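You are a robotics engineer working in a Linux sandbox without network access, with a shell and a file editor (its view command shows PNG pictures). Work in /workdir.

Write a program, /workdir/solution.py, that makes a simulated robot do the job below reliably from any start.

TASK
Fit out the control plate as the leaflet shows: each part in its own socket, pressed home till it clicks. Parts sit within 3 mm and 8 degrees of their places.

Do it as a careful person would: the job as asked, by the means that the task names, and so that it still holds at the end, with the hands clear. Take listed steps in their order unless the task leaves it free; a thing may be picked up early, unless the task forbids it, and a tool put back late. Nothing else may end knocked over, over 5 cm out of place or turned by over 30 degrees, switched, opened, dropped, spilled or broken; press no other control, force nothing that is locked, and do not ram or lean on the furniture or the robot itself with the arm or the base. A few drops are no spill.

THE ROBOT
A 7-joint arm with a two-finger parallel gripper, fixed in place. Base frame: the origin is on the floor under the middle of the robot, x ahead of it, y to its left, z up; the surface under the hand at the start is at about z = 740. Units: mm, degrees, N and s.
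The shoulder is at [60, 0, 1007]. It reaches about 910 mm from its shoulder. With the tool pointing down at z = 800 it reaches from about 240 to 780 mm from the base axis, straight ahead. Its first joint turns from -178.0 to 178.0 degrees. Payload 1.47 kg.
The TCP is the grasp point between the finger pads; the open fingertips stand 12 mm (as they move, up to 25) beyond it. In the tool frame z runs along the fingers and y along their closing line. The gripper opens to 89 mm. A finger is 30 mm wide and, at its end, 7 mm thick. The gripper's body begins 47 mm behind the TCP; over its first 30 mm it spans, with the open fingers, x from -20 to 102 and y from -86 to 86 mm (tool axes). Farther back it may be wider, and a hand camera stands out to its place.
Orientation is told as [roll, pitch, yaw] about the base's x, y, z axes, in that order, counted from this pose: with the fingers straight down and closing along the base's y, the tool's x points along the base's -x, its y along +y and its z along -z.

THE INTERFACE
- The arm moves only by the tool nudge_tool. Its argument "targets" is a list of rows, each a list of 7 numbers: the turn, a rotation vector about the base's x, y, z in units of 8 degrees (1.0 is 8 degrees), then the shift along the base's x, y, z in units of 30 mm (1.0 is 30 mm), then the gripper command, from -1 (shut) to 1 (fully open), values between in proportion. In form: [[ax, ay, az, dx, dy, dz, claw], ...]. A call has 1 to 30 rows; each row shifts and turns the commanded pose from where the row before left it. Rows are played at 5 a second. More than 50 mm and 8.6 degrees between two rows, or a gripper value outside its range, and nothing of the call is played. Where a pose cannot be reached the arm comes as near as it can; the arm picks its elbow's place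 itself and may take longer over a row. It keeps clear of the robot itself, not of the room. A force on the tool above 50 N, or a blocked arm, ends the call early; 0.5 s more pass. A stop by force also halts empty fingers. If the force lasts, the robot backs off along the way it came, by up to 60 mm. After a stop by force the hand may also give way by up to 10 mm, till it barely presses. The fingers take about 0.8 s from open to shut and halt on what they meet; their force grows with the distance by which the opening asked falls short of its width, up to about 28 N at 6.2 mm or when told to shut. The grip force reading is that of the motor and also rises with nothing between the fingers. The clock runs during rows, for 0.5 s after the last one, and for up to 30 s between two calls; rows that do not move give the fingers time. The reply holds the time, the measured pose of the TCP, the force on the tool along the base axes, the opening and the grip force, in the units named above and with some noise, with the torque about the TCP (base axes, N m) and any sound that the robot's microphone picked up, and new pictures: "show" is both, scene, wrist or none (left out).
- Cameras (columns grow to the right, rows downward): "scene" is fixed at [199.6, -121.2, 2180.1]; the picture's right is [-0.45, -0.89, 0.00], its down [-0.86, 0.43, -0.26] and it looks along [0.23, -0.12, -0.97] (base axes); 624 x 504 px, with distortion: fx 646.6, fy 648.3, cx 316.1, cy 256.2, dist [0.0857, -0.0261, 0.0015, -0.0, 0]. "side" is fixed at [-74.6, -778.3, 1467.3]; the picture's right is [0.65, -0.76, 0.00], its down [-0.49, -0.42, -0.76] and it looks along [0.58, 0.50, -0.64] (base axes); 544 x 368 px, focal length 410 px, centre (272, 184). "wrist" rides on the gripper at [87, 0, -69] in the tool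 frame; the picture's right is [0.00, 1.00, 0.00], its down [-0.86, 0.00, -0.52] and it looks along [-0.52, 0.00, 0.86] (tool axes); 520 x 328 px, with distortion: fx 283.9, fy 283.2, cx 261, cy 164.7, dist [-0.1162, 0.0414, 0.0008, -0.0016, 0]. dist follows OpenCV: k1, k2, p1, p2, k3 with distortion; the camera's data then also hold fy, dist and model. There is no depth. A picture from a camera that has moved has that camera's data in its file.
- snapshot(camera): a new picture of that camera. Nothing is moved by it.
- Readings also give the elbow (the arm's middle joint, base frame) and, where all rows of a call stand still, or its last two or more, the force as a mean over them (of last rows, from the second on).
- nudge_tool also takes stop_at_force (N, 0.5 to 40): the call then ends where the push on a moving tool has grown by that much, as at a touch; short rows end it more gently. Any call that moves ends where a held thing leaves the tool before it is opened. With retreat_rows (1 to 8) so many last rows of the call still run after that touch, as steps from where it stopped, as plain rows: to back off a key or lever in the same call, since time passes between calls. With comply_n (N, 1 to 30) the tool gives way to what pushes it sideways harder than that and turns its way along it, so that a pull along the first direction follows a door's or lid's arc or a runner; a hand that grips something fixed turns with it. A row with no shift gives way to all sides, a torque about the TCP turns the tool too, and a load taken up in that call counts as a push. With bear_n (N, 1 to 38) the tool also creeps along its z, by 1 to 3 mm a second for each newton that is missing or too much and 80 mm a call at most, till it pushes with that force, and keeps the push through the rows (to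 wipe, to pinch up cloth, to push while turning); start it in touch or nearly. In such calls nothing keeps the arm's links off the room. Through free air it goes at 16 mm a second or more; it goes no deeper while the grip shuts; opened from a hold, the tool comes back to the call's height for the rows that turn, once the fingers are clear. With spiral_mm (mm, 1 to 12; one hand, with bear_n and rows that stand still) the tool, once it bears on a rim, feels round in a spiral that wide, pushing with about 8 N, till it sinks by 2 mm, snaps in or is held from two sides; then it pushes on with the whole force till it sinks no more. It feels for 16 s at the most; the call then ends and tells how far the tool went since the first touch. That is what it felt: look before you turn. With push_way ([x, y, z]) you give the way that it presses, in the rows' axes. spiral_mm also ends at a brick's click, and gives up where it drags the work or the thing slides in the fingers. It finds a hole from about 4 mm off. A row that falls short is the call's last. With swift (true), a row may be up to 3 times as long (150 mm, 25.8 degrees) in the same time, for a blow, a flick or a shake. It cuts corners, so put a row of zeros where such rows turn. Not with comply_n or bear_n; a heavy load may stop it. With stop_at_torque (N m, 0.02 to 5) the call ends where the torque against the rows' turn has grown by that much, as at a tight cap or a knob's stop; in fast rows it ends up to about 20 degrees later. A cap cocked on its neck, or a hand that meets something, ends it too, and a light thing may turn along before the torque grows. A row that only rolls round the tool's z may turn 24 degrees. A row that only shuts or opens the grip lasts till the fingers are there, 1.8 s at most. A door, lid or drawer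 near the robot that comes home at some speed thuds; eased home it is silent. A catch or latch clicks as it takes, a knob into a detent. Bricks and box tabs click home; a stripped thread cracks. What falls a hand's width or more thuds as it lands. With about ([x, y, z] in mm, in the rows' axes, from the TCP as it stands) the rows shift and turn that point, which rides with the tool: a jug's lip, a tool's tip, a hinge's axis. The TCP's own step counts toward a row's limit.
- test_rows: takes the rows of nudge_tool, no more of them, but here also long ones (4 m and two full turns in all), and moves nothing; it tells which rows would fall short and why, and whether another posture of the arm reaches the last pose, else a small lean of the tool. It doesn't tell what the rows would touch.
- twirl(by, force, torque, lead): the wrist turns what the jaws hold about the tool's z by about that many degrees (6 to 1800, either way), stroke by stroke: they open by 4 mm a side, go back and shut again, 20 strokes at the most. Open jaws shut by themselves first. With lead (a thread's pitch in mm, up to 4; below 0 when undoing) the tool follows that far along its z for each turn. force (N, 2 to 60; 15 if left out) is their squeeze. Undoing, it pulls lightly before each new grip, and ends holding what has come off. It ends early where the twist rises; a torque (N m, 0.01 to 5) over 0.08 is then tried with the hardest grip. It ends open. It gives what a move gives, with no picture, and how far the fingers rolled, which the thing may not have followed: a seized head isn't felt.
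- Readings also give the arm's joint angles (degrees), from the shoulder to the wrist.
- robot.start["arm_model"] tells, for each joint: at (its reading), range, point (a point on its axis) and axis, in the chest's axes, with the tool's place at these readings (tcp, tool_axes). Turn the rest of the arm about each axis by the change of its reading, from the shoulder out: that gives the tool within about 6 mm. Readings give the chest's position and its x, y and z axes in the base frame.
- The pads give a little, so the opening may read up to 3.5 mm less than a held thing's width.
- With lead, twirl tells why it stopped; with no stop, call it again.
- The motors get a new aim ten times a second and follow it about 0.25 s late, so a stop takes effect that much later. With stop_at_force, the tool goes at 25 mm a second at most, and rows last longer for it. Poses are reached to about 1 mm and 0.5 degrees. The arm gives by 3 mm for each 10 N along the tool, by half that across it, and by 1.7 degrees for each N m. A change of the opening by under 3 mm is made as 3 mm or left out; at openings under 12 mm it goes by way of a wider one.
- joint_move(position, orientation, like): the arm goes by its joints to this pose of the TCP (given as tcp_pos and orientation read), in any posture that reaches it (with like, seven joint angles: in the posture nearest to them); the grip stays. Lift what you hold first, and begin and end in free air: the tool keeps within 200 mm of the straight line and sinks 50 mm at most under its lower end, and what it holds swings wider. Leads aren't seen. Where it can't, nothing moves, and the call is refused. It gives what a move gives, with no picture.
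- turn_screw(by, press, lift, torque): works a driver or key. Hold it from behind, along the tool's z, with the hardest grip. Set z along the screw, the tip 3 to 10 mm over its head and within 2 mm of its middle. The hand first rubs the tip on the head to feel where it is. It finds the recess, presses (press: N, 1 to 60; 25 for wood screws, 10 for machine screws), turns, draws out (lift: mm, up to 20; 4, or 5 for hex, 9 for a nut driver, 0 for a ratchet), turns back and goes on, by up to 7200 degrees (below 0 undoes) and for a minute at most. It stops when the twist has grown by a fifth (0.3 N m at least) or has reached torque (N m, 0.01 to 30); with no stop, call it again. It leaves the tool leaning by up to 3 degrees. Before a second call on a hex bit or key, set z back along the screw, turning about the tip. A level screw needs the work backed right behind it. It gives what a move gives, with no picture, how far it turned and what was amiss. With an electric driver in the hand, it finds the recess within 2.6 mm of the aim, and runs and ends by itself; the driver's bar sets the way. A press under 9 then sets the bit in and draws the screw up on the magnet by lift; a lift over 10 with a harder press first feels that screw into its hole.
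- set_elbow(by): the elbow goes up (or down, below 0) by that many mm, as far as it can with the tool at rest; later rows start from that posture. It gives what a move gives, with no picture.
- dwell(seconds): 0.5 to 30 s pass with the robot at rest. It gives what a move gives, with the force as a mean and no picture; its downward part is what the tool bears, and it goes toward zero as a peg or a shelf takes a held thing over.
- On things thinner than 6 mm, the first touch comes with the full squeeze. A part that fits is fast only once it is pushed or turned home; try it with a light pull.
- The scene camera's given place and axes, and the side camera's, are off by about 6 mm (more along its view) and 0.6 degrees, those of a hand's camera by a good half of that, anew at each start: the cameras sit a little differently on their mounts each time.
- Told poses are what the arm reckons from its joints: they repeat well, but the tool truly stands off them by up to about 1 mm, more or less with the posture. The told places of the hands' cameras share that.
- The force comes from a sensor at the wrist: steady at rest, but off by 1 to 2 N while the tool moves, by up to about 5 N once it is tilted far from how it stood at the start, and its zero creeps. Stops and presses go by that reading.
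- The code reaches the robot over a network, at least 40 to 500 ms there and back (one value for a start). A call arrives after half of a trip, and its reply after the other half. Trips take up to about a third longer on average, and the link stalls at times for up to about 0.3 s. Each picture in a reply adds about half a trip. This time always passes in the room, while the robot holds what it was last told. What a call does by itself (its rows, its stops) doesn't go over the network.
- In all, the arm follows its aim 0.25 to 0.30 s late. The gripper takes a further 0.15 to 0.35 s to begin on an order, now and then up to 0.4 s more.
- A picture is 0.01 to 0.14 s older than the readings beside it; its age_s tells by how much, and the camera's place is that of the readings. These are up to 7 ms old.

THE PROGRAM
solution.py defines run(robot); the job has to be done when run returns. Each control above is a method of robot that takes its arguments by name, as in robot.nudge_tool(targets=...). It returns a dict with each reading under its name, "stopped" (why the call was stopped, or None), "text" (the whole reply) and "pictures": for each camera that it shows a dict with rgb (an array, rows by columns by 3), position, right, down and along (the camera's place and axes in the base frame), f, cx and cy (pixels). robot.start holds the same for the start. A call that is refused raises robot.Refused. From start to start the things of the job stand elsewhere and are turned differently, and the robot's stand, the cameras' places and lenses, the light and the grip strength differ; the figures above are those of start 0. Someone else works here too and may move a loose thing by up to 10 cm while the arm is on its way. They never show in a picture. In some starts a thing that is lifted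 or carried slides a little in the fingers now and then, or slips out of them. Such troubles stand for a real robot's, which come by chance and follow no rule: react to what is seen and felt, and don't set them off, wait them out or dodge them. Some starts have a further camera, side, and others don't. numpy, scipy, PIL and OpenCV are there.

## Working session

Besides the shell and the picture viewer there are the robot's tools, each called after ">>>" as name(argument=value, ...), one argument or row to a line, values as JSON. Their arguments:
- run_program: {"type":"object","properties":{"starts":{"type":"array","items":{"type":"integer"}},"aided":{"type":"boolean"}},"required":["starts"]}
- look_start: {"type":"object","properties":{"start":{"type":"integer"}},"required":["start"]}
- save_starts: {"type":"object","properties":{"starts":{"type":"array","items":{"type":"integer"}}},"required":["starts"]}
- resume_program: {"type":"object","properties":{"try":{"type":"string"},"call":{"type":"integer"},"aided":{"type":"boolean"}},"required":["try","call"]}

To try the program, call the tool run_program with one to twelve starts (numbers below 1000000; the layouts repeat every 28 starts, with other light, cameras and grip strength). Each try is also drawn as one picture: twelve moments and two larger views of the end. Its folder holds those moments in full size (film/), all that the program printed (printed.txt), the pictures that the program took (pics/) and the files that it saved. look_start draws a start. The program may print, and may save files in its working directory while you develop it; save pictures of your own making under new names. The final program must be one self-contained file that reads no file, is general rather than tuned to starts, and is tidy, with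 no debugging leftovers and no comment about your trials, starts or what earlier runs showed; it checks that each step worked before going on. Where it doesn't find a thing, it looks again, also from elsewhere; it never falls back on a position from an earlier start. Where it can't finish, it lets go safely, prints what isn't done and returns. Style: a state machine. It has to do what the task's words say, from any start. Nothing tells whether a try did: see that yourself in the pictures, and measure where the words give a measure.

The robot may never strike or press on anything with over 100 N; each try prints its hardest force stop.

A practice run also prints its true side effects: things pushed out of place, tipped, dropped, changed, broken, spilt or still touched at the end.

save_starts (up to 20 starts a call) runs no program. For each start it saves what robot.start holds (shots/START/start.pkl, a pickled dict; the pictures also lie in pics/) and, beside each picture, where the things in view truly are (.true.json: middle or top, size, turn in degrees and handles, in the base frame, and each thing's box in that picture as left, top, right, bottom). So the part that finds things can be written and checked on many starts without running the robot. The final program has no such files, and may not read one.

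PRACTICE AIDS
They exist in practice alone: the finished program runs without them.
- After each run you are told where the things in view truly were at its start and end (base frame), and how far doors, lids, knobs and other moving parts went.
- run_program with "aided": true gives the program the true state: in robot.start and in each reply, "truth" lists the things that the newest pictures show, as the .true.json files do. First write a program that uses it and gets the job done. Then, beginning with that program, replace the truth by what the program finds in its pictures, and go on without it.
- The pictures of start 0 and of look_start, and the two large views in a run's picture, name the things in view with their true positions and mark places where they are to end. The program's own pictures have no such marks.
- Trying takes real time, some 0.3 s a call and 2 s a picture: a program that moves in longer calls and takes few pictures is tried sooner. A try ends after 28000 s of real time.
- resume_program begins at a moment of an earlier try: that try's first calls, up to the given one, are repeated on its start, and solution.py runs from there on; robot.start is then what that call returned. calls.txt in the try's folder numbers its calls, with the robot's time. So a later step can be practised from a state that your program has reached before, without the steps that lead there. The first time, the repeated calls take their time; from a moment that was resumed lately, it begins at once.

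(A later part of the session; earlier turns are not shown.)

```bash
cd /workdir && cat src/d_view.py src/e_model.py src/f_things.py
```

```text
# ------------------------------------------------------------------ colours and pictures
# Each picture is balanced so that the bench has the colour below; the paints are those of upward faces.

PAINT = {
    "bench": (120, 150, 160), "black": (48, 47, 44), "hole": (10, 10, 10), "finger": (20, 20, 20),
    "steel": (178, 177, 168), "grey": (150, 148, 148), "white": (236, 238, 231), "ivory": (228, 226, 208),
    "metal": (178, 183, 181), "clear": (164, 180, 181), "board": (45, 110, 58), "blue": (52, 90, 175),
    "orange": (238, 150, 55), "yellow": (238, 216, 74), "green": (84, 186, 100), "brown": (128, 77, 52),
    "red": (205, 42, 33), "lamp green": (40, 155, 67), "brass": (180, 150, 75),
}
PAINTS = list(PAINT)
PAINT_RGB = np.array(list(PAINT.values()), float)
COLOUR_AXES = np.array([[0.30, 0.50, 0.20], [1.0, -1.0, 0.0], [0.5, 0.5, -1.0]], np.float32)
PAINT_COLOURS = PAINT_RGB @ COLOUR_AXES.T


def tone(rgb):
    """Colours as a logarithmic brightness and two tints that shadows hardly change."""
    mean = rgb.mean(-1, keepdims=True)
    return np.concatenate([np.log(mean + 15), rgb @ COLOUR_AXES[1:].T / (mean + 25)], -1).astype(np.float32)


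PAINT_TONES = tone(PAINT_RGB)


def shade(paint, upward):
    """How bright a face is, against one that looks straight up."""
    side = 0.38 + 0.28 * PAINT_RGB.mean(1)[paint] / 255
    return side + (1 - side) * np.maximum(upward, 0)


def likeness(seen, rgb, darkest, brightest):
    """From 0 to 1: how well tones agree with a colour that is lit between two shades."""
    level, tint = rgb.mean(-1), tone(rgb)[..., 1:]
    strength, hue = np.linalg.norm(tint, axis=-1), unit(tint)
    off = seen[..., 1:3] - tint
    slack = 0.04 + 2.5 / (level + 10)
    misfit = ((off * hue).sum(-1) / (slack + 0.25 * strength)) ** 2
    misfit += ((off[..., 0] * hue[..., 1] - off[..., 1] * hue[..., 0]) / (slack + 0.12 * strength)) ** 2
    beyond = np.maximum(np.log(level * darkest + 15) - seen[..., 0], seen[..., 0] - np.log(level * brightest + 15))
    misfit += (np.maximum(beyond, 0) / (0.08 + 12 / (level + 10))) ** 2
    return 1 / (1 + (misfit / 3) ** 2)


def bench_likeness(seen):
    misfit = ((seen[..., 1:3] - PAINT_TONES[0, 1:]) ** 2).sum(-1) / 0.05 ** 2
    level = seen[..., 0] - PAINT_TONES[0, 0]
    misfit += (np.maximum(level - 0.1, 0) / 0.08) ** 2 + (np.minimum(level + 0.7, 0) / 0.15) ** 2
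    return 1 / (1 + (misfit / 3) ** 2)


class View:
    """A picture with its camera. The hand's camera is placed from the tool's pose,
    and `mount` corrects that place. `bench` is the bench's colour in an earlier picture.
    `screens` are the models in front of what is sought, and `light` is how much of it the fingers may leave."""

    def __init__(self, picture, tool=None, mount=np.eye(4), bench=None):
        self.rgb = np.asarray(picture["rgb"])
        self.height, self.width = self.rgb.shape[:2]
        self.f = np.array([picture["f"], picture.get("fy") or picture["f"]], float)
        self.centre = np.array([picture["cx"], picture["cy"]], float)
        self.dist = np.zeros(5) if picture.get("dist") is None else np.asarray(picture["dist"], float)
        axes = np.column_stack([picture["right"], picture["down"], picture["along"]])
        self.told = pose(picture["position"], Rotation.from_matrix(axes).as_matrix())
        self.tool = tool
        if tool is not None:
            self.told[:3, 3] = apply(tool, CAMERA_PLACE)
        self.pose = self.told @ mount
        smooth = cv2.GaussianBlur(self.rgb.astype(np.float32), (0, 0), 0.5)
        self.bench = self.bench_colour(smooth, bench)
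        balanced = (smooth * (PAINT_RGB[0] / self.bench)).astype(np.float32)
        self.colour = balanced @ COLOUR_AXES.T
        glare = np.clip((smooth.min(2, keepdims=True) - 225) / 20, 0, 1)
        self.tone = tone(cv2.GaussianBlur(np.minimum(balanced, 250) * (1 - glare) + 245 * glare, (0, 0), 0.6))
        self.screens, self.light = [], 1.0

    def bench_colour(self, image, guess):
        colours = image[::3, ::3].reshape(-1, 3)
        if guess is None:
            ahead = self.project([(x, y, NOMINAL_BENCH) for x in range(280, 760, 8) for y in range(-500, 500, 8)])
            colours = self.sample(ahead[self.inside(ahead)], image)
            cyan = -tone(colours)[:, 1:].sum(1)
            guess = np.median(colours[(cyan > np.percentile(cyan, 60)) & (cyan < np.percentile(cyan, 90))], axis=0)
        for _ in range(2):
            seen = tone(colours * (PAINT_RGB[0] / guess))
            alike = (np.abs(seen - PAINT_TONES[0]) < (0.5, 0.045, 0.045)).all(1)
            if alike.mean() > 0.06:
                guess = np.percentile(colours[alike], 58, axis=0)
        return guess

    def bend(self, n):
        k1, k2, p1, p2, k3 = self.dist
        x, y = n[..., 0], n[..., 1]
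        r = np.minimum(x * x + y * y, 1.6)
        return np.stack([x * k + 2 * p1 * x * y + p2 * (r + 2 * x * x),
                         y * k + p1 * (r + 2 * y * y) + 2 * p2 * x * y], -1)

    def pixels(self, local):
        """Where points given in the camera's frame show."""
        return self.bend(local[..., :2] / np.maximum(local[..., 2:], 1.0)) * self.f + self.centre

    def project(self, points):
        return self.pixels(apply(inverse(self.pose), points))

    def rays(self, pixels):
        wanted = (np.asarray(pixels, float) - self.centre) / self.f
        n = wanted.copy()
        for _ in range(7):
            n += wanted - self.bend(n)
        return unit(np.concatenate([n, np.ones_like(n[..., :1])], -1)) @ self.pose[:3, :3].T

    def on_plane(self, pixels, z):
        rays = self.rays(pixels)
        return self.pose[:3, 3] + rays * (z - self.pose[2, 3]) / np.minimum(rays[..., 2:], -1e-3)

    def inside(self, pixels, border=0):
        return ((pixels >= border) & (pixels <= np.array([self.width, self.height]) - 1 - border)).all(-1)

    def sample(self, pixels, image=None):
        image = self.colour if image is None else image
        p = np.asarray(pixels, np.float32)
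        rows = p.reshape(len(p), -1, 2)
        out = cv2.remap(image, rows, None, cv2.INTER_LINEAR, borderMode=cv2.BORDER_REPLICATE)
        return out.reshape(p.shape[:-1] + image.shape[2:])
# ------------------------------------------------------------------ solid models and their fit to pictures

def block(x, y, z, bevel=0.0):
    """The corners of a box over three ranges, with bevelled edges."""
    low, high = np.array([x, y, z], float).T
    corners = np.array(list(itertools.product((-1, 1), repeat=3)))
    if not bevel:
        return (low + high) / 2 + corners * (high - low) / 2
    return np.vstack([(low + high) / 2 + corners * ((high - low) / 2 - bevel * (1 - axis)) for axis in np.eye(3)])


def span(middle, size):
    return middle - size / 2, middle + size / 2


def lathe(x, y, profile, sides=24):
    """The corners of a round solid with an upright axis, from (radius, height) pairs."""
    a = np.arange(sides) * 2 * np.pi / sides
    return np.vstack([np.column_stack([x + r * np.cos(a), y + r * np.sin(a), z + 0 * a]) for r, z in profile])


def prism(outline, z):
    return np.array([(x, y, h) for h in z for x, y in outline], float)


class Model:
    """A thing as a union of convex pieces, each given as (corners, paint)."""

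    def __init__(self, pieces):
        self.pieces = pieces
        self.corners = np.vstack([p[0] for p in pieces])
        planes, paints, edges, self.first_face, base = [], [], [], [], 0
        for corners, paint in pieces:
            hull = ConvexHull(corners)
            same = np.abs(hull.equations[:, None] - hull.equations[None]).max(2) < 1e-5
            kept, face = np.unique(same.argmax(1), return_inverse=True)
            face = face + len(planes)
            self.first_face.append(len(planes))
            planes.extend(hull.equations[kept])
            paints.extend([PAINTS.index(paint)] * len(kept))
            for i, (triangle, neighbours) in enumerate(zip(hull.simplices, hull.neighbors)):
                for k, j in enumerate(neighbours):
                    if face[i] < face[j]:
                        edges.append((*(np.delete(triangle, k) + base), face[i], face[j]))
            base += len(corners)
        self.planes, self.paints, self.edges = np.array(planes), np.array(paints), np.array(edges)
        self.first_face.append(len(planes))
        self.low, self.high = self.corners.min(0), self.corners.max(0)
        self.middle = (self.low + self.high) / 2
        self.balls = np.array([(*p[0].mean(0), np.linalg.norm(p[0] - p[0].mean(0), axis=1).max()) for p in pieces])
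        self.hull = self.corners[ConvexHull(self.corners).vertices]

    def skin(self):
        """Points on the outer surface: their places, normals, paints and the areas they stand for.
        A small white mark counts for more than its area."""
        random, found = np.random.default_rng(0), []
        hulls = [ConvexHull(corners) for corners, _ in self.pieces]
        total = sum(hull.area for hull in hulls)
        for hull, (corners, paint) in zip(hulls, self.pieces):
            area = hull.area * (5 if paint == "white" and hull.volume < 10 else 1)
            count = int(14 + 460 * area / total)
            a, b, c = corners[hull.simplices].transpose(1, 0, 2)
            areas = np.cumsum(np.linalg.norm(np.cross(b - a, c - a), axis=1))
            k = np.searchsorted(areas, (np.arange(count) + 0.5) / count * areas[-1])
            share = random.dirichlet(np.ones(3), count)
            points, normals = np.einsum("ij,jik->ik", share, [a[k], b[k], c[k]]), hull.equations[k, :3]
            probes = np.column_stack([points + 0.04 * normals, np.ones(count)])
            bare = np.all([(probes @ other.equations.T).max(1) > 0 for other in hulls], axis=0)
            found.append(np.column_stack([points, normals, np.tile((PAINTS.index(paint), area / count), (count, 1))])[bare])
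        found = np.vstack(found)
        return found[:, :3], found[:, 3:6], found[:, 6].astype(int), found[:, 7]

    def box(self, at):
        return at @ pose(self.middle), (self.high - self.low) / 2

    def boxes(self, at):
        return [(at @ pose((c.min(0) + c.max(0)) / 2), np.ptp(c, axis=0) / 2)
                for c, _ in self.pieces if np.ptp(c, axis=0).min() > 1]

    def cast(self, at, origin, rays):
        """How far each ray goes till it meets the model at this pose, and which face it meets."""
        origin, rays = apply(inverse(at), origin), rays @ at[:3, :3]
        depth, face = np.full(len(rays), np.inf), np.full(len(rays), -1)
        to_balls = self.balls[:, :3] - origin
        near = (to_balls ** 2).sum(1)[:, None] - (to_balls @ rays.T) ** 2 < self.balls[:, 3:] ** 2
        heights = self.planes[:, :3] @ origin + self.planes[:, 3]
        for k in np.flatnonzero(near.any(1)):
            a, b = self.first_face[k:k + 2]
            chosen = np.flatnonzero(near[k])
            slope = self.planes[a:b, :3] @ rays[chosen].T + 1e-12
            reach = -heights[a:b, None] / slope
            entries = np.where(slope < 0, reach, -np.inf)
            entry = entries.max(0)
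            hit = (entry < np.where(slope > 0, reach, np.inf).min(0)) & (entry > 0) & (entry < depth[chosen])
            depth[chosen[hit]] = entry[hit]
            face[chosen[hit]] = a + entries[:, hit].argmax(0)
        return depth, face


def trace(view, things, pixels):
    """What the pixels show of the (model, pose) pairs: depth, which thing, paint and normal."""
    rays = view.rays(pixels)
    depth, which = np.full(len(rays), np.inf), np.full(len(rays), -1)
    paint, normal = np.zeros(len(rays), int), np.tile(Z, (len(rays), 1))
    for k, (model, at) in enumerate(things):
        d, face = model.cast(at, view.pose[:3, 3], rays)
        hit = d < depth
        depth[hit], which[hit], paint[hit] = d[hit], k, model.paints[face[hit]]
        normal[hit] = model.planes[face[hit], :3] @ at[:3, :3].T
    return depth, which, paint, normal


class Outline:
    """Points on a model's visible edges in a view, and the picture's edges across each of them."""

    def __init__(self, model, at, view, reach, spacing=2.5, around=()):
        eye = apply(inverse(at), view.pose[:3, 3])
        facing = model.planes[:, :3] @ eye + model.planes[:, 3] > 0
        e = model.edges
        sharp = (model.planes[e[:, 2], :3] * model.planes[e[:, 3], :3]).sum(1) < 0.85
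        e = e[(facing[e[:, 2]] != facing[e[:, 3]]) | (facing[e[:, 2]] & sharp)]
        a, b = model.corners[e[:, 0]], model.corners[e[:, 1]]
        lengths = np.linalg.norm(view.project(apply(at, a)) - view.project(apply(at, b)), axis=1).clip(0, 900)
        total = np.cumsum(lengths)
        marks = np.arange(spacing / 2, total[-1], spacing)
        k = np.searchsorted(total, marks)
        self.ends, self.share = e[k, :2], (1 - (total[k] - marks) / lengths[k])[:, None]
        self.local = a[k] + (b[k] - a[k]) * self.share
        self.points = apply(at, self.local)
        self.pixels = view.project(self.points)
        self.along = unit(view.project(self.points + 0.2 * unit(b - a)[k] @ at[:3, :3].T) - self.pixels)
        self.keep(view.inside(self.pixels, 4) & (apply(inverse(view.pose), self.points)[:, 2] > 20))
        if len(self.points):
            self.judge(model, at, view, around)
        self.view = view
        if len(self.points):
            self.search(view, reach)

    def keep(self, chosen):
        for name, value in list(vars(self).items()):
            setattr(self, name, value[chosen])

    def judge(self, model, at, view, around):
        """Keeps the points that are in sight and part two unlike surfaces."""
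        self.across = self.along @ np.array([[0, 1.0], [-1, 0]])
        probes = self.pixels + np.array([0, -1.3, 1.3])[:, None, None] * self.across
        things = [(model, at), *view.screens, *around]
        depth, which, paint, normal = trace(view, things, probes.reshape(-1, 2))
        colour = (PAINT_COLOURS[paint] * shade(paint, normal[:, 2])[:, None]).reshape(3, -1, 3)
        depth, which, paint, normal = (v.reshape(3, len(self.points), *v.shape[1:]) for v in (depth, which, paint, normal))
        distance = np.linalg.norm(self.points - view.pose[:3, 3], axis=1)
        crease = paint[1] == paint[2]
        unlike = ~crease | ((normal[1] * normal[2]).sum(1) < 0.85)
        hidden = (depth[0] < distance - 0.6) | ((which > 0) & (depth < distance - 3)).any(0)
        self.step = colour[2] - colour[1]
        contrast = np.linalg.norm(self.step, axis=1)
        self.trust = np.where(crease, 0.3, np.clip(contrast / 50, 0.5, 1))
        self.sureness = np.where(crease, 0.3, np.clip(contrast / 70, 0, 0.95)) * view.light
        self.keep(unlike & ~hidden & (which[1:] == 0).any(0))

    def search(self, view, reach):
        """Finds the steps of colour along each point's normal: their places and strengths."""
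        s = np.arange(-reach - 1, reach + 1.01, 0.5)
        line = self.pixels[:, None] + s[:, None] * self.across[:, None]
        profile = sum(view.sample(line + t * self.along[:, None]) for t in (-1, 0, 1)) / 3
        slope = profile[:, 2:] - profile[:, :-2]
        size = np.linalg.norm(slope, axis=2) + 1e-6
        agree = (slope @ unit(self.step)[:, :, None])[..., 0] / size
        left, mid, right = size[:, :-2], size[:, 1:-1], size[:, 2:]
        peak = (mid > left) & (mid >= right)
        self.places = s[2:-2] + 0.25 * (left - right) / np.minimum(left - 2 * mid + right, -1e-6) * peak
        strength = mid ** 2 / (mid ** 2 + 7.0 ** 2) * np.sqrt(mid / mid.max(1, keepdims=True))
        self.strengths = peak * strength * (1 - self.sureness[:, None] * np.clip(0.7 - agree[:, 1:-1], 0, 1))
        self.gradient = np.column_stack(
            [((view.project(self.points + 0.1 * axis) - self.pixels) * self.across).sum(1) for axis in np.eye(3)]) / 0.1

    def pull(self, moved, width):
        """For each point, moved by so many pixels: how far it is drawn on, and how firmly."""
        off = self.places - moved[:, None]
        weights = self.strengths * np.exp(-0.5 * (off / width) ** 2)
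        total = weights.sum(1)
        return (weights * off).sum(1) / (total + 1e-9), self.trust * total / (total + 0.15)

    def support(self, width=0.9):
        """For each point, how well the picture bears it out."""
        return (self.strengths * np.exp(-0.5 * (self.places / width) ** 2)).max(1)

    def lever(self, frame):
        """How each point's offset changes with a small motion along and about this frame's axes."""
        g = self.gradient @ frame[:3, :3]
        return np.hstack([g, np.cross(apply(inverse(frame), self.points), g)])


@dataclass
class Fit:
    pose: np.ndarray
    support: float
    points: int


def small_motion(t):
    return np.concatenate([t[:3, 3], np.radians(turn_vector(t[:3, :3]))])


def stiffness(spread):
    return 1 / np.concatenate([spread[:3], np.radians(spread[3:])]) ** 2


def rate(model, at, views, spacing=2.5, around=()):
    outlines = [o for o in (Outline(model, at, v, 2, spacing, around) for v in views) if len(o.points)]
    trust = sum(o.trust.sum() for o in outlines)
    return Fit(at, sum(o.trust @ o.support() for o in outlines) / (trust + 3), sum(len(o.points) for o in outlines))


def fit(model, guess, views, spread, widths=(4, 2, 1), axes=np.eye(3), spacing=2.5, around=()):
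    """Moves a model till its edges lie on those in the views. `spread` tells how far the guess
    may be off along and about `axes` (mm, degrees), `widths` how far each round searches (pixels)."""
    frame, moved, prior = pose(apply(guess, model.middle), axes), np.zeros(6), stiffness(spread)
    at = guess
    for width in widths:
        outlines = [Outline(model, at, v, np.ceil(2.2 * width + 1), spacing, around) for v in views]
        outlines = [o for o in outlines if len(o.points)]
        levers = [o.lever(shifted(frame, axes @ moved[:3])) for o in outlines]
        step = np.zeros(6)
        for w in np.geomspace(width, 0.6 * width, 7):
            matrix, vector = np.diag(prior), -prior * (moved + step)
            for outline, lever in zip(outlines, levers):
                off, firmness = outline.pull(lever @ step, w)
                matrix += (lever.T * firmness) @ lever
                vector += lever.T @ (firmness * off)
            step += np.linalg.solve(matrix, vector)
        moved += step
        at = frame @ twist(moved) @ inverse(frame) @ guess
    return rate(model, at, views, spacing, around)


def fit_mount(model, at, views, mount, widths=(6, 4, 2.5, 1.5, 1, 1)):
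    """Fits the place of the hand's camera together with the pose of a model that lies level."""
    count = 12 + 3 * len(views)
    prior = np.concatenate([stiffness((4, 4, 4, 0.6, 0.6, 0.6)), stiffness((30, 30, 8, 0.1, 0.1, 10)),
                            np.full(count - 12, 1 / 0.06 ** 2)])
    state = np.concatenate([small_motion(mount), np.zeros(count - 6)])
    start = at
    for width in widths:
        outlines, levers = [], []
        for k, view in enumerate(views):
            outline = Outline(model, at, view, np.ceil(2.2 * width + 1), 4.0)
            if len(outline.points):
                lever = np.zeros((len(outline.points), count))
                lever[:, :6], lever[:, 6:12] = -outline.lever(view.pose), outline.lever(at)
                lever[:, 12 + 3 * k:15 + 3 * k] = -outline.gradient
                outlines.append(outline)
                levers.append(lever)
        step = np.zeros(count)
        for w in np.geomspace(width, 0.6 * width, 7):
            matrix, vector = np.diag(prior), -prior * (state + step)
            for outline, lever in zip(outlines, levers):
                off, firmness = outline.pull(lever @ step, w)
                matrix += (lever.T * firmness) @ lever
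                vector += lever.T @ (firmness * off)
            step += np.linalg.solve(matrix, vector)
        state += step
        mount, at = twist(state[:6]), start @ twist(state[6:12])
        for view, sway in zip(views, state[12:].reshape(-1, 3)):
            view.pose = shifted(view.told @ mount, sway)
    return mount, rate(model, at, views, 4.0)


def fingers_model(opening):
    tip, y = tip_reach(opening), opening / 2
    pad = block((-15.3, 15.3), (y, y + 7.3), (tip - 46, tip + 0.3))
    back = block((-8, 8), (y + 7, y + 15), (tip - 46, tip - 10))
    link = np.vstack([block((-16, 16), (y - 1, y + 18), (tip - 52, tip - 40)),
                      block((-16, 16), (12, 60 + 0.33 * opening), (-70, -50))])
    return Model([(piece * (1, side, 1), "finger") for side in (1, -1) for piece in (pad, back, link)])
# ------------------------------------------------------------------ the plate and its parts
# Sizes in mm. Each part's frame is parallel to the plate's when the part is fitted,
# and has its origin under the part's middle, at its lowest point.

SHEET = 9.4
RELAY_PINS = ((-6, -9), (6, -9), (-6, 9), (6, 9), (0, 2))
BOX_PINS = ((-13, 18), (13, 18), (-20, -18), (20, -18))
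RELAY_BASES = {"orange": 38, "blue": 79, "yellow": 120}
HEADERS = {"green": (-108, 51), "brown": (-58, 30), "white": (-20, 23)}
LAMPS = {"red": -28, "green": -66}
FUSE_ROWS = (-35.5, -60.5)
RELAY_LETTERS = np.array([(side * x, y, 40) for side in (1, -1) for x in (4.7, 5.3, 5.9) for y in (-1.6, -2.4, -3.2)])
CARD_IN_BLOCK = np.array([33.0, 0.0, 5.0])


def plate_model():
    def stand(x, y, width, depth, top, paint, bottom=SHEET):
        return block(span(x, width), span(y, depth), (bottom, top)), paint

    def hole(x, y, radius, z):
        return lathe(x, y, ((radius, z), (radius, z + 0.05)), 12), "hole"

    pieces = [stand(0, 0, 279.6, 169.6, SHEET, "steel", 6), stand(0, 0, 268, 13.6, 21, "grey"),
              stand(-118, 48, 35.4, 47.5, 43.8, "black"), stand(-118, 48, 24.2, 20, 43.9, "white", 43.8),
              stand(-58, 46, 62, 56, 21.5, "grey"), stand(-1, 46, 12, 55.8, 20.5, "blue"),
              stand(-1, 30, 2.5, 13, 20.55, "hole", 20.5), stand(-1, 54.5, 2.5, 28, 20.55, "hole", 20.5),
              stand(39, -48, 70, 58, 13.8, "black"), stand(125, -47, 23.6, 23.6, 18.5, "grey"),
              stand(125, -47, 5.6, 5.6, 29, "grey", 18.5)]
    pieces += [hole(-58 + x, 46 + y, 2.6, 21.5) for x, y in BOX_PINS]
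    for paint, x in RELAY_BASES.items():
        pieces += [stand(x, 46, 26, 43.6, 23.5, "black"), stand(x, 27, 22, 4, 23.6, paint, 23.5)]
        pieces += [hole(x + dx, 46 + dy, 1.95, 23.5) for dx, dy in RELAY_PINS]
    pieces += [stand(x, -50, length + 4, 18, 20.5, "black") for x, length in HEADERS.values()]
    for x, y in itertools.product((19, 59), FUSE_ROWS):
        pieces += [stand(x, y + side, 7.4, 2, 28.5, "brass", 17) for side in (-8.2, 8.2)]
    for paint, y in LAMPS.items():
        pieces += [(lathe(94, y, ((14, SHEET), (14, SHEET + 0.5))), paint),
                   (lathe(94, y, ((12, SHEET), (12, 17.4))), "black"),
                   (lathe(94, y, ((7.4, 17.4), (7.4, 24.6))), "white")]
    return Model(pieces)


def block_model():
    """The white block with the card standing in it."""
    pockets = [(block(span(-12, 11), span(y, length), (12, 12.05)), "black") for y, length in ((55, 49), (0, 28), (-55, 21))]
    card = [(corners + CARD_IN_BLOCK, paint) for corners, paint in card_model().pieces[:5]]
    return Model([(block(span(0, 96), span(0, 148), (0, 12)), "ivory"), *pockets, *card])


def cradle_model():
    return Model([(block(span(0, 68), span(0, 76), (0, 8)), "ivory")])


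def box_model():
    pins = [(lathe(x, y, ((0.8, 0), (2.1, 2), (2.1, 8.5)), 8), "brass") for x, y in BOX_PINS]
    return Model([(block(span(0, 56), span(0, 52), (8.5, 54.5), 3), "black"),
                  (block(span(0, 42), span(9, 20), (54.5, 54.6)), "white"),
                  (lathe(0, -13, ((6, 54.5), (6, 56)), 16), "red"), *pins])


def card_model():
    return Model([(block(span(0, 12), span(0, 28), (37, 49.6), 1), "white"),
                  (block(span(0, 1.6), span(0, 52), (10.5, 48.5)), "board"),
                  (block(span(0, 12), span(0, 52), (7, 10.5), 0.5), "black"),
                  (block((0.8, 6), (4, 20), (14, 28.2), 0.6), "blue"),
                  (block((0.8, 4), (-20, -4), (14.6, 21.5)), "black"),
                  (block(span(0, 1.6), (-22, -10), (0, 7)), "brass"),
                  (block(span(0, 1.6), (-5, 22), (0, 7)), "brass")])


def relay_model(paint):
    pins = [(lathe(x, y, ((0.5, 0), (1.35, 1.7), (1.35, 7)), 8), "brass") for x, y in RELAY_PINS]
    return Model([(block(span(0, 22), span(0, 28), (7, 40), 1.5), paint),
                  (block(span(0, 17), span(0, 17), (40, 40.1)), "white"), *pins])


def plug_model(paint, length):
    def keyed(a, b, heights):
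        return prism([(side * x, y) for side in (1, -1) for x, y in ((a, -b), (a, b - 3), (a - 3, b))], heights)

    nose = np.vstack([keyed(length / 2 - 1.5, 5, (2, 8)), keyed(length / 2 - 2.5, 4, (0,))])
    poles = np.arange(4.5, length, 7) - length / 2
    screws = [(lathe(x, 1, ((2.3, 28), (2.3, 28.5)), 10), "metal") for x in poles]
    inlets = [(block(span(x, 4.4), (-8.05, -8), (16.2, 21.8)), "black") for x in poles]
    return Model([(block(span(0, length), span(0, 16), (8, 28), 1), paint), (nose, paint), *screws, *inlets])


def fuse_model():
    def lying(profile):
        return lathe(0, 0, profile)[:, [2, 0, 1]] + (0, 0, 7)

    caps = [(lying(((7, side * 15.4), (7, side * 24.6), (6, side * 25.5))), "metal") for side in (1, -1)]
    return Model([(lying(((6.85, -15.4), (6.85, 15.4))), "white"), *caps])


def cover_model():
    return Model([(block(span(0, 66), span(0, 53.8), (0, 26.3)), "clear")])


def lens_model(paint):
    return Model([(lathe(0, 0, ((11, 0), (11, 14.6), (8.5, 17.7), (3, 18.6))), paint.replace("green", "lamp green"))])


def knob_model():
    return Model([(lathe(0, 0, ((11.7, 0), (11.7, 17.1))), "black"),
                  (block(span(0, 2.1), (1.1, 10.4), (17.1, 17.3)), "white")])
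```

```bash
cd /workdir && cat src/h_plan.py
```

```text
# ------------------------------------------------------------------ what stands where, and how to move among it

PLATE_BERTH = 45.0


class Room:
    """The bench with the plate, the parts and whatever else stands on it."""

    def __init__(self, kinematics):
        self.kinematics = kinematics
        self.bench, self.plate, self.chart = NOMINAL_BENCH, None, None
        self.parts = leaflet_parts()
        self.holders = [Thing("plug block", block_model()), Thing("fuse cradle", cradle_model(), alike=180)]
        self.fixtures = []

    def known(self, without=None):
        return [thing for thing in self.holders + self.parts if thing.at is not None and thing is not without]

    def obstacles(self, without=None):
        boxes = [thing.box() for thing in self.known(without)]
        return Obstacles(self.fixtures + PLATE.boxes(self.plate) + boxes, self.bench)

    def fitted(self):
        return [part for part in self.parts if part.fitted]

    def fixed_boxes(self):
        return PLATE.boxes(self.plate) + [part.box() for part in self.fitted()]

    def scenery(self, without=None):
        return [(PLATE, self.plate)] + [(thing.model, thing.at) for thing in self.known(without)]

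    def assembly(self):
        """One model of the plate with the parts fitted so far."""
        return Model(PLATE.pieces + [(apply(part.seat, corners), paint) for part in self.fitted()
                                     for corners, paint in part.model.pieces if np.ptp(corners, axis=0).max() > 10])

    def resting(self, model, xy, rotation):
        """The pose of a model that rests on the bench with its middle over a point."""
        lowest = (model.hull @ rotation[2]).min()
        return pose((*(np.asarray(xy) - (rotation @ model.middle)[:2]), self.bench - lowest), rotation)

    def gates(self, place):
        """The points just outside the plate's side and end that are nearest to a place."""
        x, y, _ = apply(inverse(self.plate), place)
        end, side = PLATE.high[:2] + PLATE_BERTH
        return apply(self.plate, [(x, np.copysign(side, y), 0), (np.copysign(end, x), y, 0)])

    def free_spots(self, part, obstacles):
        """Clear places to set a part down: roomy ones on its way that the arm reaches well come first."""
        spots = self.chart.spots()
        space = obstacles.beside(np.column_stack([spots, np.full(len(spots), self.bench + 8)]))
        space -= np.linalg.norm(part.model.high[:2])
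        reach = np.linalg.norm(spots - self.kinematics.shoulder[:2], axis=1)
        gate = self.gates(apply(self.plate, part.seat[:3, 3]))[0]
        way = np.linalg.norm(spots - part.at[:2, 3], axis=1) + np.linalg.norm(spots - gate[:2], axis=1)
        merit = np.minimum(space, 70) - 0.3 * np.maximum(np.abs(reach - 500) - 90, 0) - 0.06 * way
        chosen = []
        for k in np.argsort(-merit):
            if space[k] > 18 and all(np.linalg.norm(spots[k] - other) > 60 for other in chosen):
                chosen.append(spots[k])
        return chosen[:10]

    def viewpoint(self, target, distance, facing, leans):
        """A pose from which the hand's camera sees a point clear of the fingers, as near
        as can be to this facing and to the first of the leans."""
        obstacles = self.obstacles()
        options = itertools.product(enumerate(leans), range(-165, 181, 15))
        for (_, lean), spin in sorted(options, key=lambda option: 40 * option[0][0] + abs(option[1])):
            tool = hand_pose(target, facing + spin, lean)
            tool = shifted(tool, -tool[:3, :3] @ (CAMERA_PLACE + distance * turn(Y, -23) @ Z))
            joints = self.kinematics.solve(tool, 8.0)
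            if (joints is not None and tool[2, 3] > self.bench + 85 and obstacles.around_hand(tool, FULL_OPENING) > 10
                    and obstacles.around_arm(self.kinematics.forward(joints)[1]) > 5):
                return tool
        return None

    def tracks(self, start, goal, obstacles):
        """Lines of points for carrying a part between two places, as (cost, points between them).
        A stretch costs more where it does not lead over the bare bench."""
        corners = [(*((PLATE.high[:2] + PLATE_BERTH) * signs), 0) for signs in itertools.product((1, -1), repeat=2)]
        nodes = np.vstack([start, goal, self.gates(start), self.gates(goal), apply(self.plate, corners)])
        nodes[:, 2] = self.bench + 8
        legs = nodes[None] - nodes[:, None]
        points = (nodes[:, None, None] + np.linspace(0, 1, 25)[:, None] * legs[:, :, None]).reshape(-1, 3)
        weights = 1 + 5 * (obstacles.beside(points) < 20) + 30 * (self.chart.inland(points) < 35)
        costs = np.linalg.norm(legs, axis=2) * weights.reshape(len(nodes), len(nodes), -1).mean(2) + 40
        tracks = [(sum(costs[leg] for leg in itertools.pairwise((0, *way, 1))), nodes[list(way)])
                  for count in range(4) for way in itertools.permutations(range(2, len(nodes)), count)]
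        return [tracks[0], *sorted((track for track in tracks if track[0] < tracks[0][0]), key=lambda t: t[0])[:5]]

    def route(self, joints, goal, opening, obstacles, load):
        """A clear way to a pose: the height to rise to first, and the postures to pass.
        `load` holds points of what is carried, in the tool's frame."""
        solve, forward = self.kinematics.solve, self.kinematics.forward
        points = np.vstack([HAND_BODY, finger_points(round(opening)), load])
        start, last = forward(joints)[0], solve(goal)
        if last is None:
            return None

        def levelled(tool, level):
            return shifted(tool, Z * (self.bench + level - apply(tool, points)[:, 2].min()))

        def raised(tool, level):
            return max(tool, levelled(tool, level), key=lambda at: at[2, 3])

        def drawn_in(tool, level):
            out = tool[:3, 3] * (1, 1, 0)
            return shifted(raised(tool, level), unit(out) * (np.clip(np.linalg.norm(out), 380, 520) - np.linalg.norm(out)))

        def along(track, level):
            lengths = np.cumsum(np.linalg.norm(np.diff([start[:3, 3], *track, goal[:3, 3]], axis=0)[:, :2], axis=1))
            return [levelled(pose(place, forward(joints + (last - joints) * length / lengths[-1])[0][:3, :3]), level)
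                    for place, length in zip(track, lengths)]

        def clear(postures):
            ends = [apply(forward(q)[0], points) for q in (postures[0], postures[-1])]
            rooms = [max(obstacles.distance(end) - 1, 3) for end in ends]
            floor = min(12, *(end[:, 2].min() - self.bench - 1 for end in ends))
            for a, b in itertools.pairwise(postures):
                for q in np.linspace(a, b, int(np.abs(b - a).max() / 2.5) + 2):
                    tool, joint_points, _ = forward(q)
                    now = apply(tool, points)
                    wanted = min(18, *(room + 0.08 * np.abs(now - end).max() for room, end in zip(rooms, ends)))
                    if (obstacles.distance(now) < wanted or now[:, 2].min() < self.bench + floor
                            or obstacles.around_arm(joint_points) < 0):
                        return False
            return True

        if len(load):
            ways = [(cost + 5 * level, track, level) for cost, track in self.tracks(start[:3, 3], goal[:3, 3], obstacles)
                    for level in (25, 40, 55, 70, 90, 130)]
            ways = [way[1:] for way in sorted(ways, key=lambda way: way[0])]
        else:
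            ways = [((), level) for level in (90, 130)]
        for track, level in ways + [(None, 110), ((), 200), (None, 150), (None, 200), ((), 290), (None, 290)]:
            between = [drawn_in(tool, level) for tool in (start, goal)] if track is None else along(track, level)
            tools = [raised(start, level), *between, raised(goal, level)]
            postures = [joints if tool is start else solve(tool) for tool in tools]
            if all(q is not None for q in postures) and clear(postures):
                if len(load): log("   route", level, "in" if track is None else apply(inverse(self.plate), np.array([start[:3, 3], *track, goal[:3, 3]]))[:, :2].round().tolist())  #dbg
                return tools[0][2, 3] - start[2, 3], postures[1:]
        return None


@dataclass
class Move:
    """One pick and place: the tool in the part's frame, the openings before, on and after it,
    and where the part goes: on the plate if it `fits`, else in the base frame."""

    hand: np.ndarray
    opening: float
    width: float
    release: float
    goal: np.ndarray
    fits: bool


class Planner:
    """Finds the next move of a part. One that cannot be fitted as it lies is first set down
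    within easy reach, or stood upright there."""

    LEANS = sorted(range(-45, 71, 5), key=lambda lean: abs(lean - 1))

    def __init__(self, room, part):
        self.room, self.part, self.kinematics = room, part, room.kinematics
        self.obstacles = room.obstacles(part)
        self.spots = room.free_spots(part, self.obstacles)
        self.margin, self.seatings = 2.5, []

    def plan(self):
        self.seatings = list(self.seat_grasps())
        for steps, self.margin in ((0, 3.0), (1, 7.0), (2, 7.0), (0, 1.0), (1, 2.5), (2, 2.5), (3, 2.5),
                                   (0, 0.3), (1, 0.3), (2, 0.3), (3, 0.3)):
            move = self.seatings and self.first_move(self.part.at, steps)
            if move:
                return move
        return None

    def first_move(self, at, steps):
        """The first of the moves that fit the part after so many set-downs."""
        if steps == 0:
            return self.fitting(at)
        rests = sorted((Z, X, -X, Y, -Y, -Z), key=lambda up: -up @ at[2, :3])
        for up in [up for up in rests[1:5] if up[2] > rests[0][2]] + rests[:1]:
            if 1 - up[2] >= steps or (up[2] > 0 and not self.part.stands):
                continue
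            for hand, opening, width in itertools.islice(self.picks(at, up), 3):
                for goal, release in itertools.islice(self.places(hand, width, up), 12):
                    if self.first_move(goal, steps - 1):
                        return Move(hand, opening, width, release, goal, False)
        return None

    def space(self, tool, opening, width):
        """The least room that the hand has on its way down to a pose and as it shuts there."""
        for height in (0, 50):
            joints = self.kinematics.solve(shifted(tool, Z * height), 7.0)
            if joints is None or self.obstacles.around_arm(self.kinematics.forward(joints)[1]) < 0:
                return -np.inf
        if apply(tool, finger_points(round(width)))[:, 2].min() < self.room.bench + 0.3:
            return -np.inf
        stations = [(0, width)] + [(height, opening) for height in (0, 10, 22, 45)]
        return min(self.obstacles.around_hand(shifted(tool, Z * h), o) for h, o in stations)

    def widest(self, tool, width, extras, margin):
        """The first of the openings that has room at a pose, or None."""
        for extra in extras:
            opening = min(width + extra, FULL_OPENING)
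            space = self.space(tool, opening, width)
            if space >= margin:
                return opening
            if space < -12:
                break
        return None

    def opening(self, tool, width):
        return self.widest(tool, width, (20, 13, 8) if self.margin > 0.5 else (8, 4), self.margin)

    def seat_grasps(self):
        """The grasps that have room at the socket: (tool on the part, width, seat, release, merit)."""
        part, plate = self.part, self.room.plate
        ways = [X, Y] if part.axis is None else [Y]
        for lean, closing, side, spin in itertools.product([0] if part.stands else self.LEANS, ways, (1, -1),
                                                           range(0, 360, part.alike)):
            seat = part.seat @ pose(rotation=turn(Z, spin))
            width, goal = part.width(closing), plate @ seat
            y = side * (turn(Z, -spin) @ closing if part.axis is Z else closing)
            rotation = np.column_stack([np.cross(y, -Z), y, -Z]) @ turn(Y, lean)
            hand = pose(Z * part.tips - rotation[:, 2] * tip_reach(width), rotation)
            space = self.space(goal @ hand, width + 4, width)
            if space > 0.5:
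                release = self.widest(goal @ hand, width, (12, 8), 2.5) or width + 4
                yield hand, width, seat, release, min(space, 5) - 0.13 * width - abs(lean) - self.wrist_cost(goal @ hand)

    def wrist_cost(self, tool):
        roll = abs(self.kinematics.solve(tool)[6])
        return 0.005 * roll + 0.1 * max(roll - 140, 0)

    def fitting(self, at):
        """The best move that takes the upright part straight into its socket."""
        options = []
        for hand, width, seat, release, merit in self.seatings if at[2, 2] > 0.98 else ():
            opening = self.opening(at @ hand, width)
            if opening:
                options.append((merit + 0.1 * opening - self.wrist_cost(at @ hand), Move(hand, opening, width, release, seat, True)))
        return max(options, key=lambda option: option[0])[1] if options else None

    def picks(self, at, up):
        """Grasps of the part as it lies with which it can be set down with `up` upward."""
        part, now = self.part, at[2, :3]
        closings = [c for c in part.closings(at) if abs(c @ up) < 0.01]
        options = []
        for closing, side, lean in itertools.product(closings, (1, -1), self.LEANS):
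            y = side * closing
            z = turn(y, lean) @ unit(y * (y @ now) - now)
            after = np.degrees(np.arctan2(np.cross(y, z) @ up, -z @ up))
            if -45.1 < after < 70.1:
                strain = max(max(a - 1, -1.7 * a) for a in (lean, after))
                options.append((strain + 0.1 * part.width(closing) + 25 * abs(closing[2]), np.column_stack([np.cross(y, z), y, z])))
        floors = [(way, (part.model.hull @ way).min()) for way in (now, up)]
        for _, rotation in sorted(options, key=lambda option: option[0]):
            width = part.width(rotation[:, 1])
            if self.kinematics.solve(at @ pose(part.body.mean(1) - 20 * rotation[:, 2], rotation)) is None:
                continue
            for lift in (2.5, 6, 10, 15):
                hand = self.pad_place(rotation, width, floors, lift)
                opening = hand is not None and self.opening(at @ hand, width)
                if opening:
                    yield hand, opening, width
                    break

    def pad_place(self, rotation, width, floors, lift):
        """The tool's pose on the part that gives the pads the best hold and keeps the fingertips
        `lift` above each floor, given as (up, level) in the part's frame."""
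        face, axes = self.part.face(rotation[:, 1]), rotation[:, ::2]
        middle = face.mean(0)
        face = (face - middle) @ axes
        tips = np.stack(np.meshgrid(np.arange(-20, 20.5), np.arange(-16, 14.5, 0.5)), -1).reshape(-1, 2)
        for up, level in floors:
            corner = FINGER_HALF_WIDTH * abs(rotation[:, 0] @ up) + (width / 2 + 17) * abs(rotation[:, 1] @ up)
            tips = tips[(middle + tips @ axes.T) @ up - corner > level + lift]
        if not len(tips):
            return None
        off = face - tips[:, None]
        held = (np.abs(off[..., 0]) < FINGER_HALF_WIDTH - 1) & (off[..., 1] < -1) & (off[..., 1] > -30)
        centre = np.linalg.norm(held @ face, axis=1) / np.maximum(held.sum(1), 1)
        k = np.argmax(held.mean(1) - 0.02 * centre - 0.002 * np.abs(tips[:, 0]) + 0.004 * tips[:, 1])
        if held[k].mean() < 0.12 or centre[k] > 16:
            return None
        return pose(middle + axes @ tips[k] - rotation[:, 2] * tip_reach(width), rotation)

    def places(self, hand, width, up):
        """Poses on the bench, with `up` upward, in which this grasp can leave the part."""
        across = unit(up * (up @ hand[:3, 1]) - hand[:3, 1])
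        level = np.array([np.cross(across, up), across, up])
        for spot in self.spots:
            outward = heading(spot - self.kinematics.shoulder[:2])
            for facing in (0, 35, -35, 70, -70, 110, -110, 150, -150):
                goal = self.room.resting(self.part.model, spot, turn(Z, outward + facing) @ level)
                release = self.widest(goal @ hand, width, (20, 13), self.margin + 3)
                if release:
                    yield goal, release

    def way_down(self, hand, width):
        """A move that sets a held part down on any face, upright if it can be."""
        for up in (Z, X, -X, Y, -Y, -Z):
            if abs(up @ hand[:3, 1]) < 0.2 and (self.part.stands or abs(up[2]) < 0.5):
                for goal, release in self.places(hand, width, up):
                    return Move(hand, release, width, release, goal, False)
        return None
```

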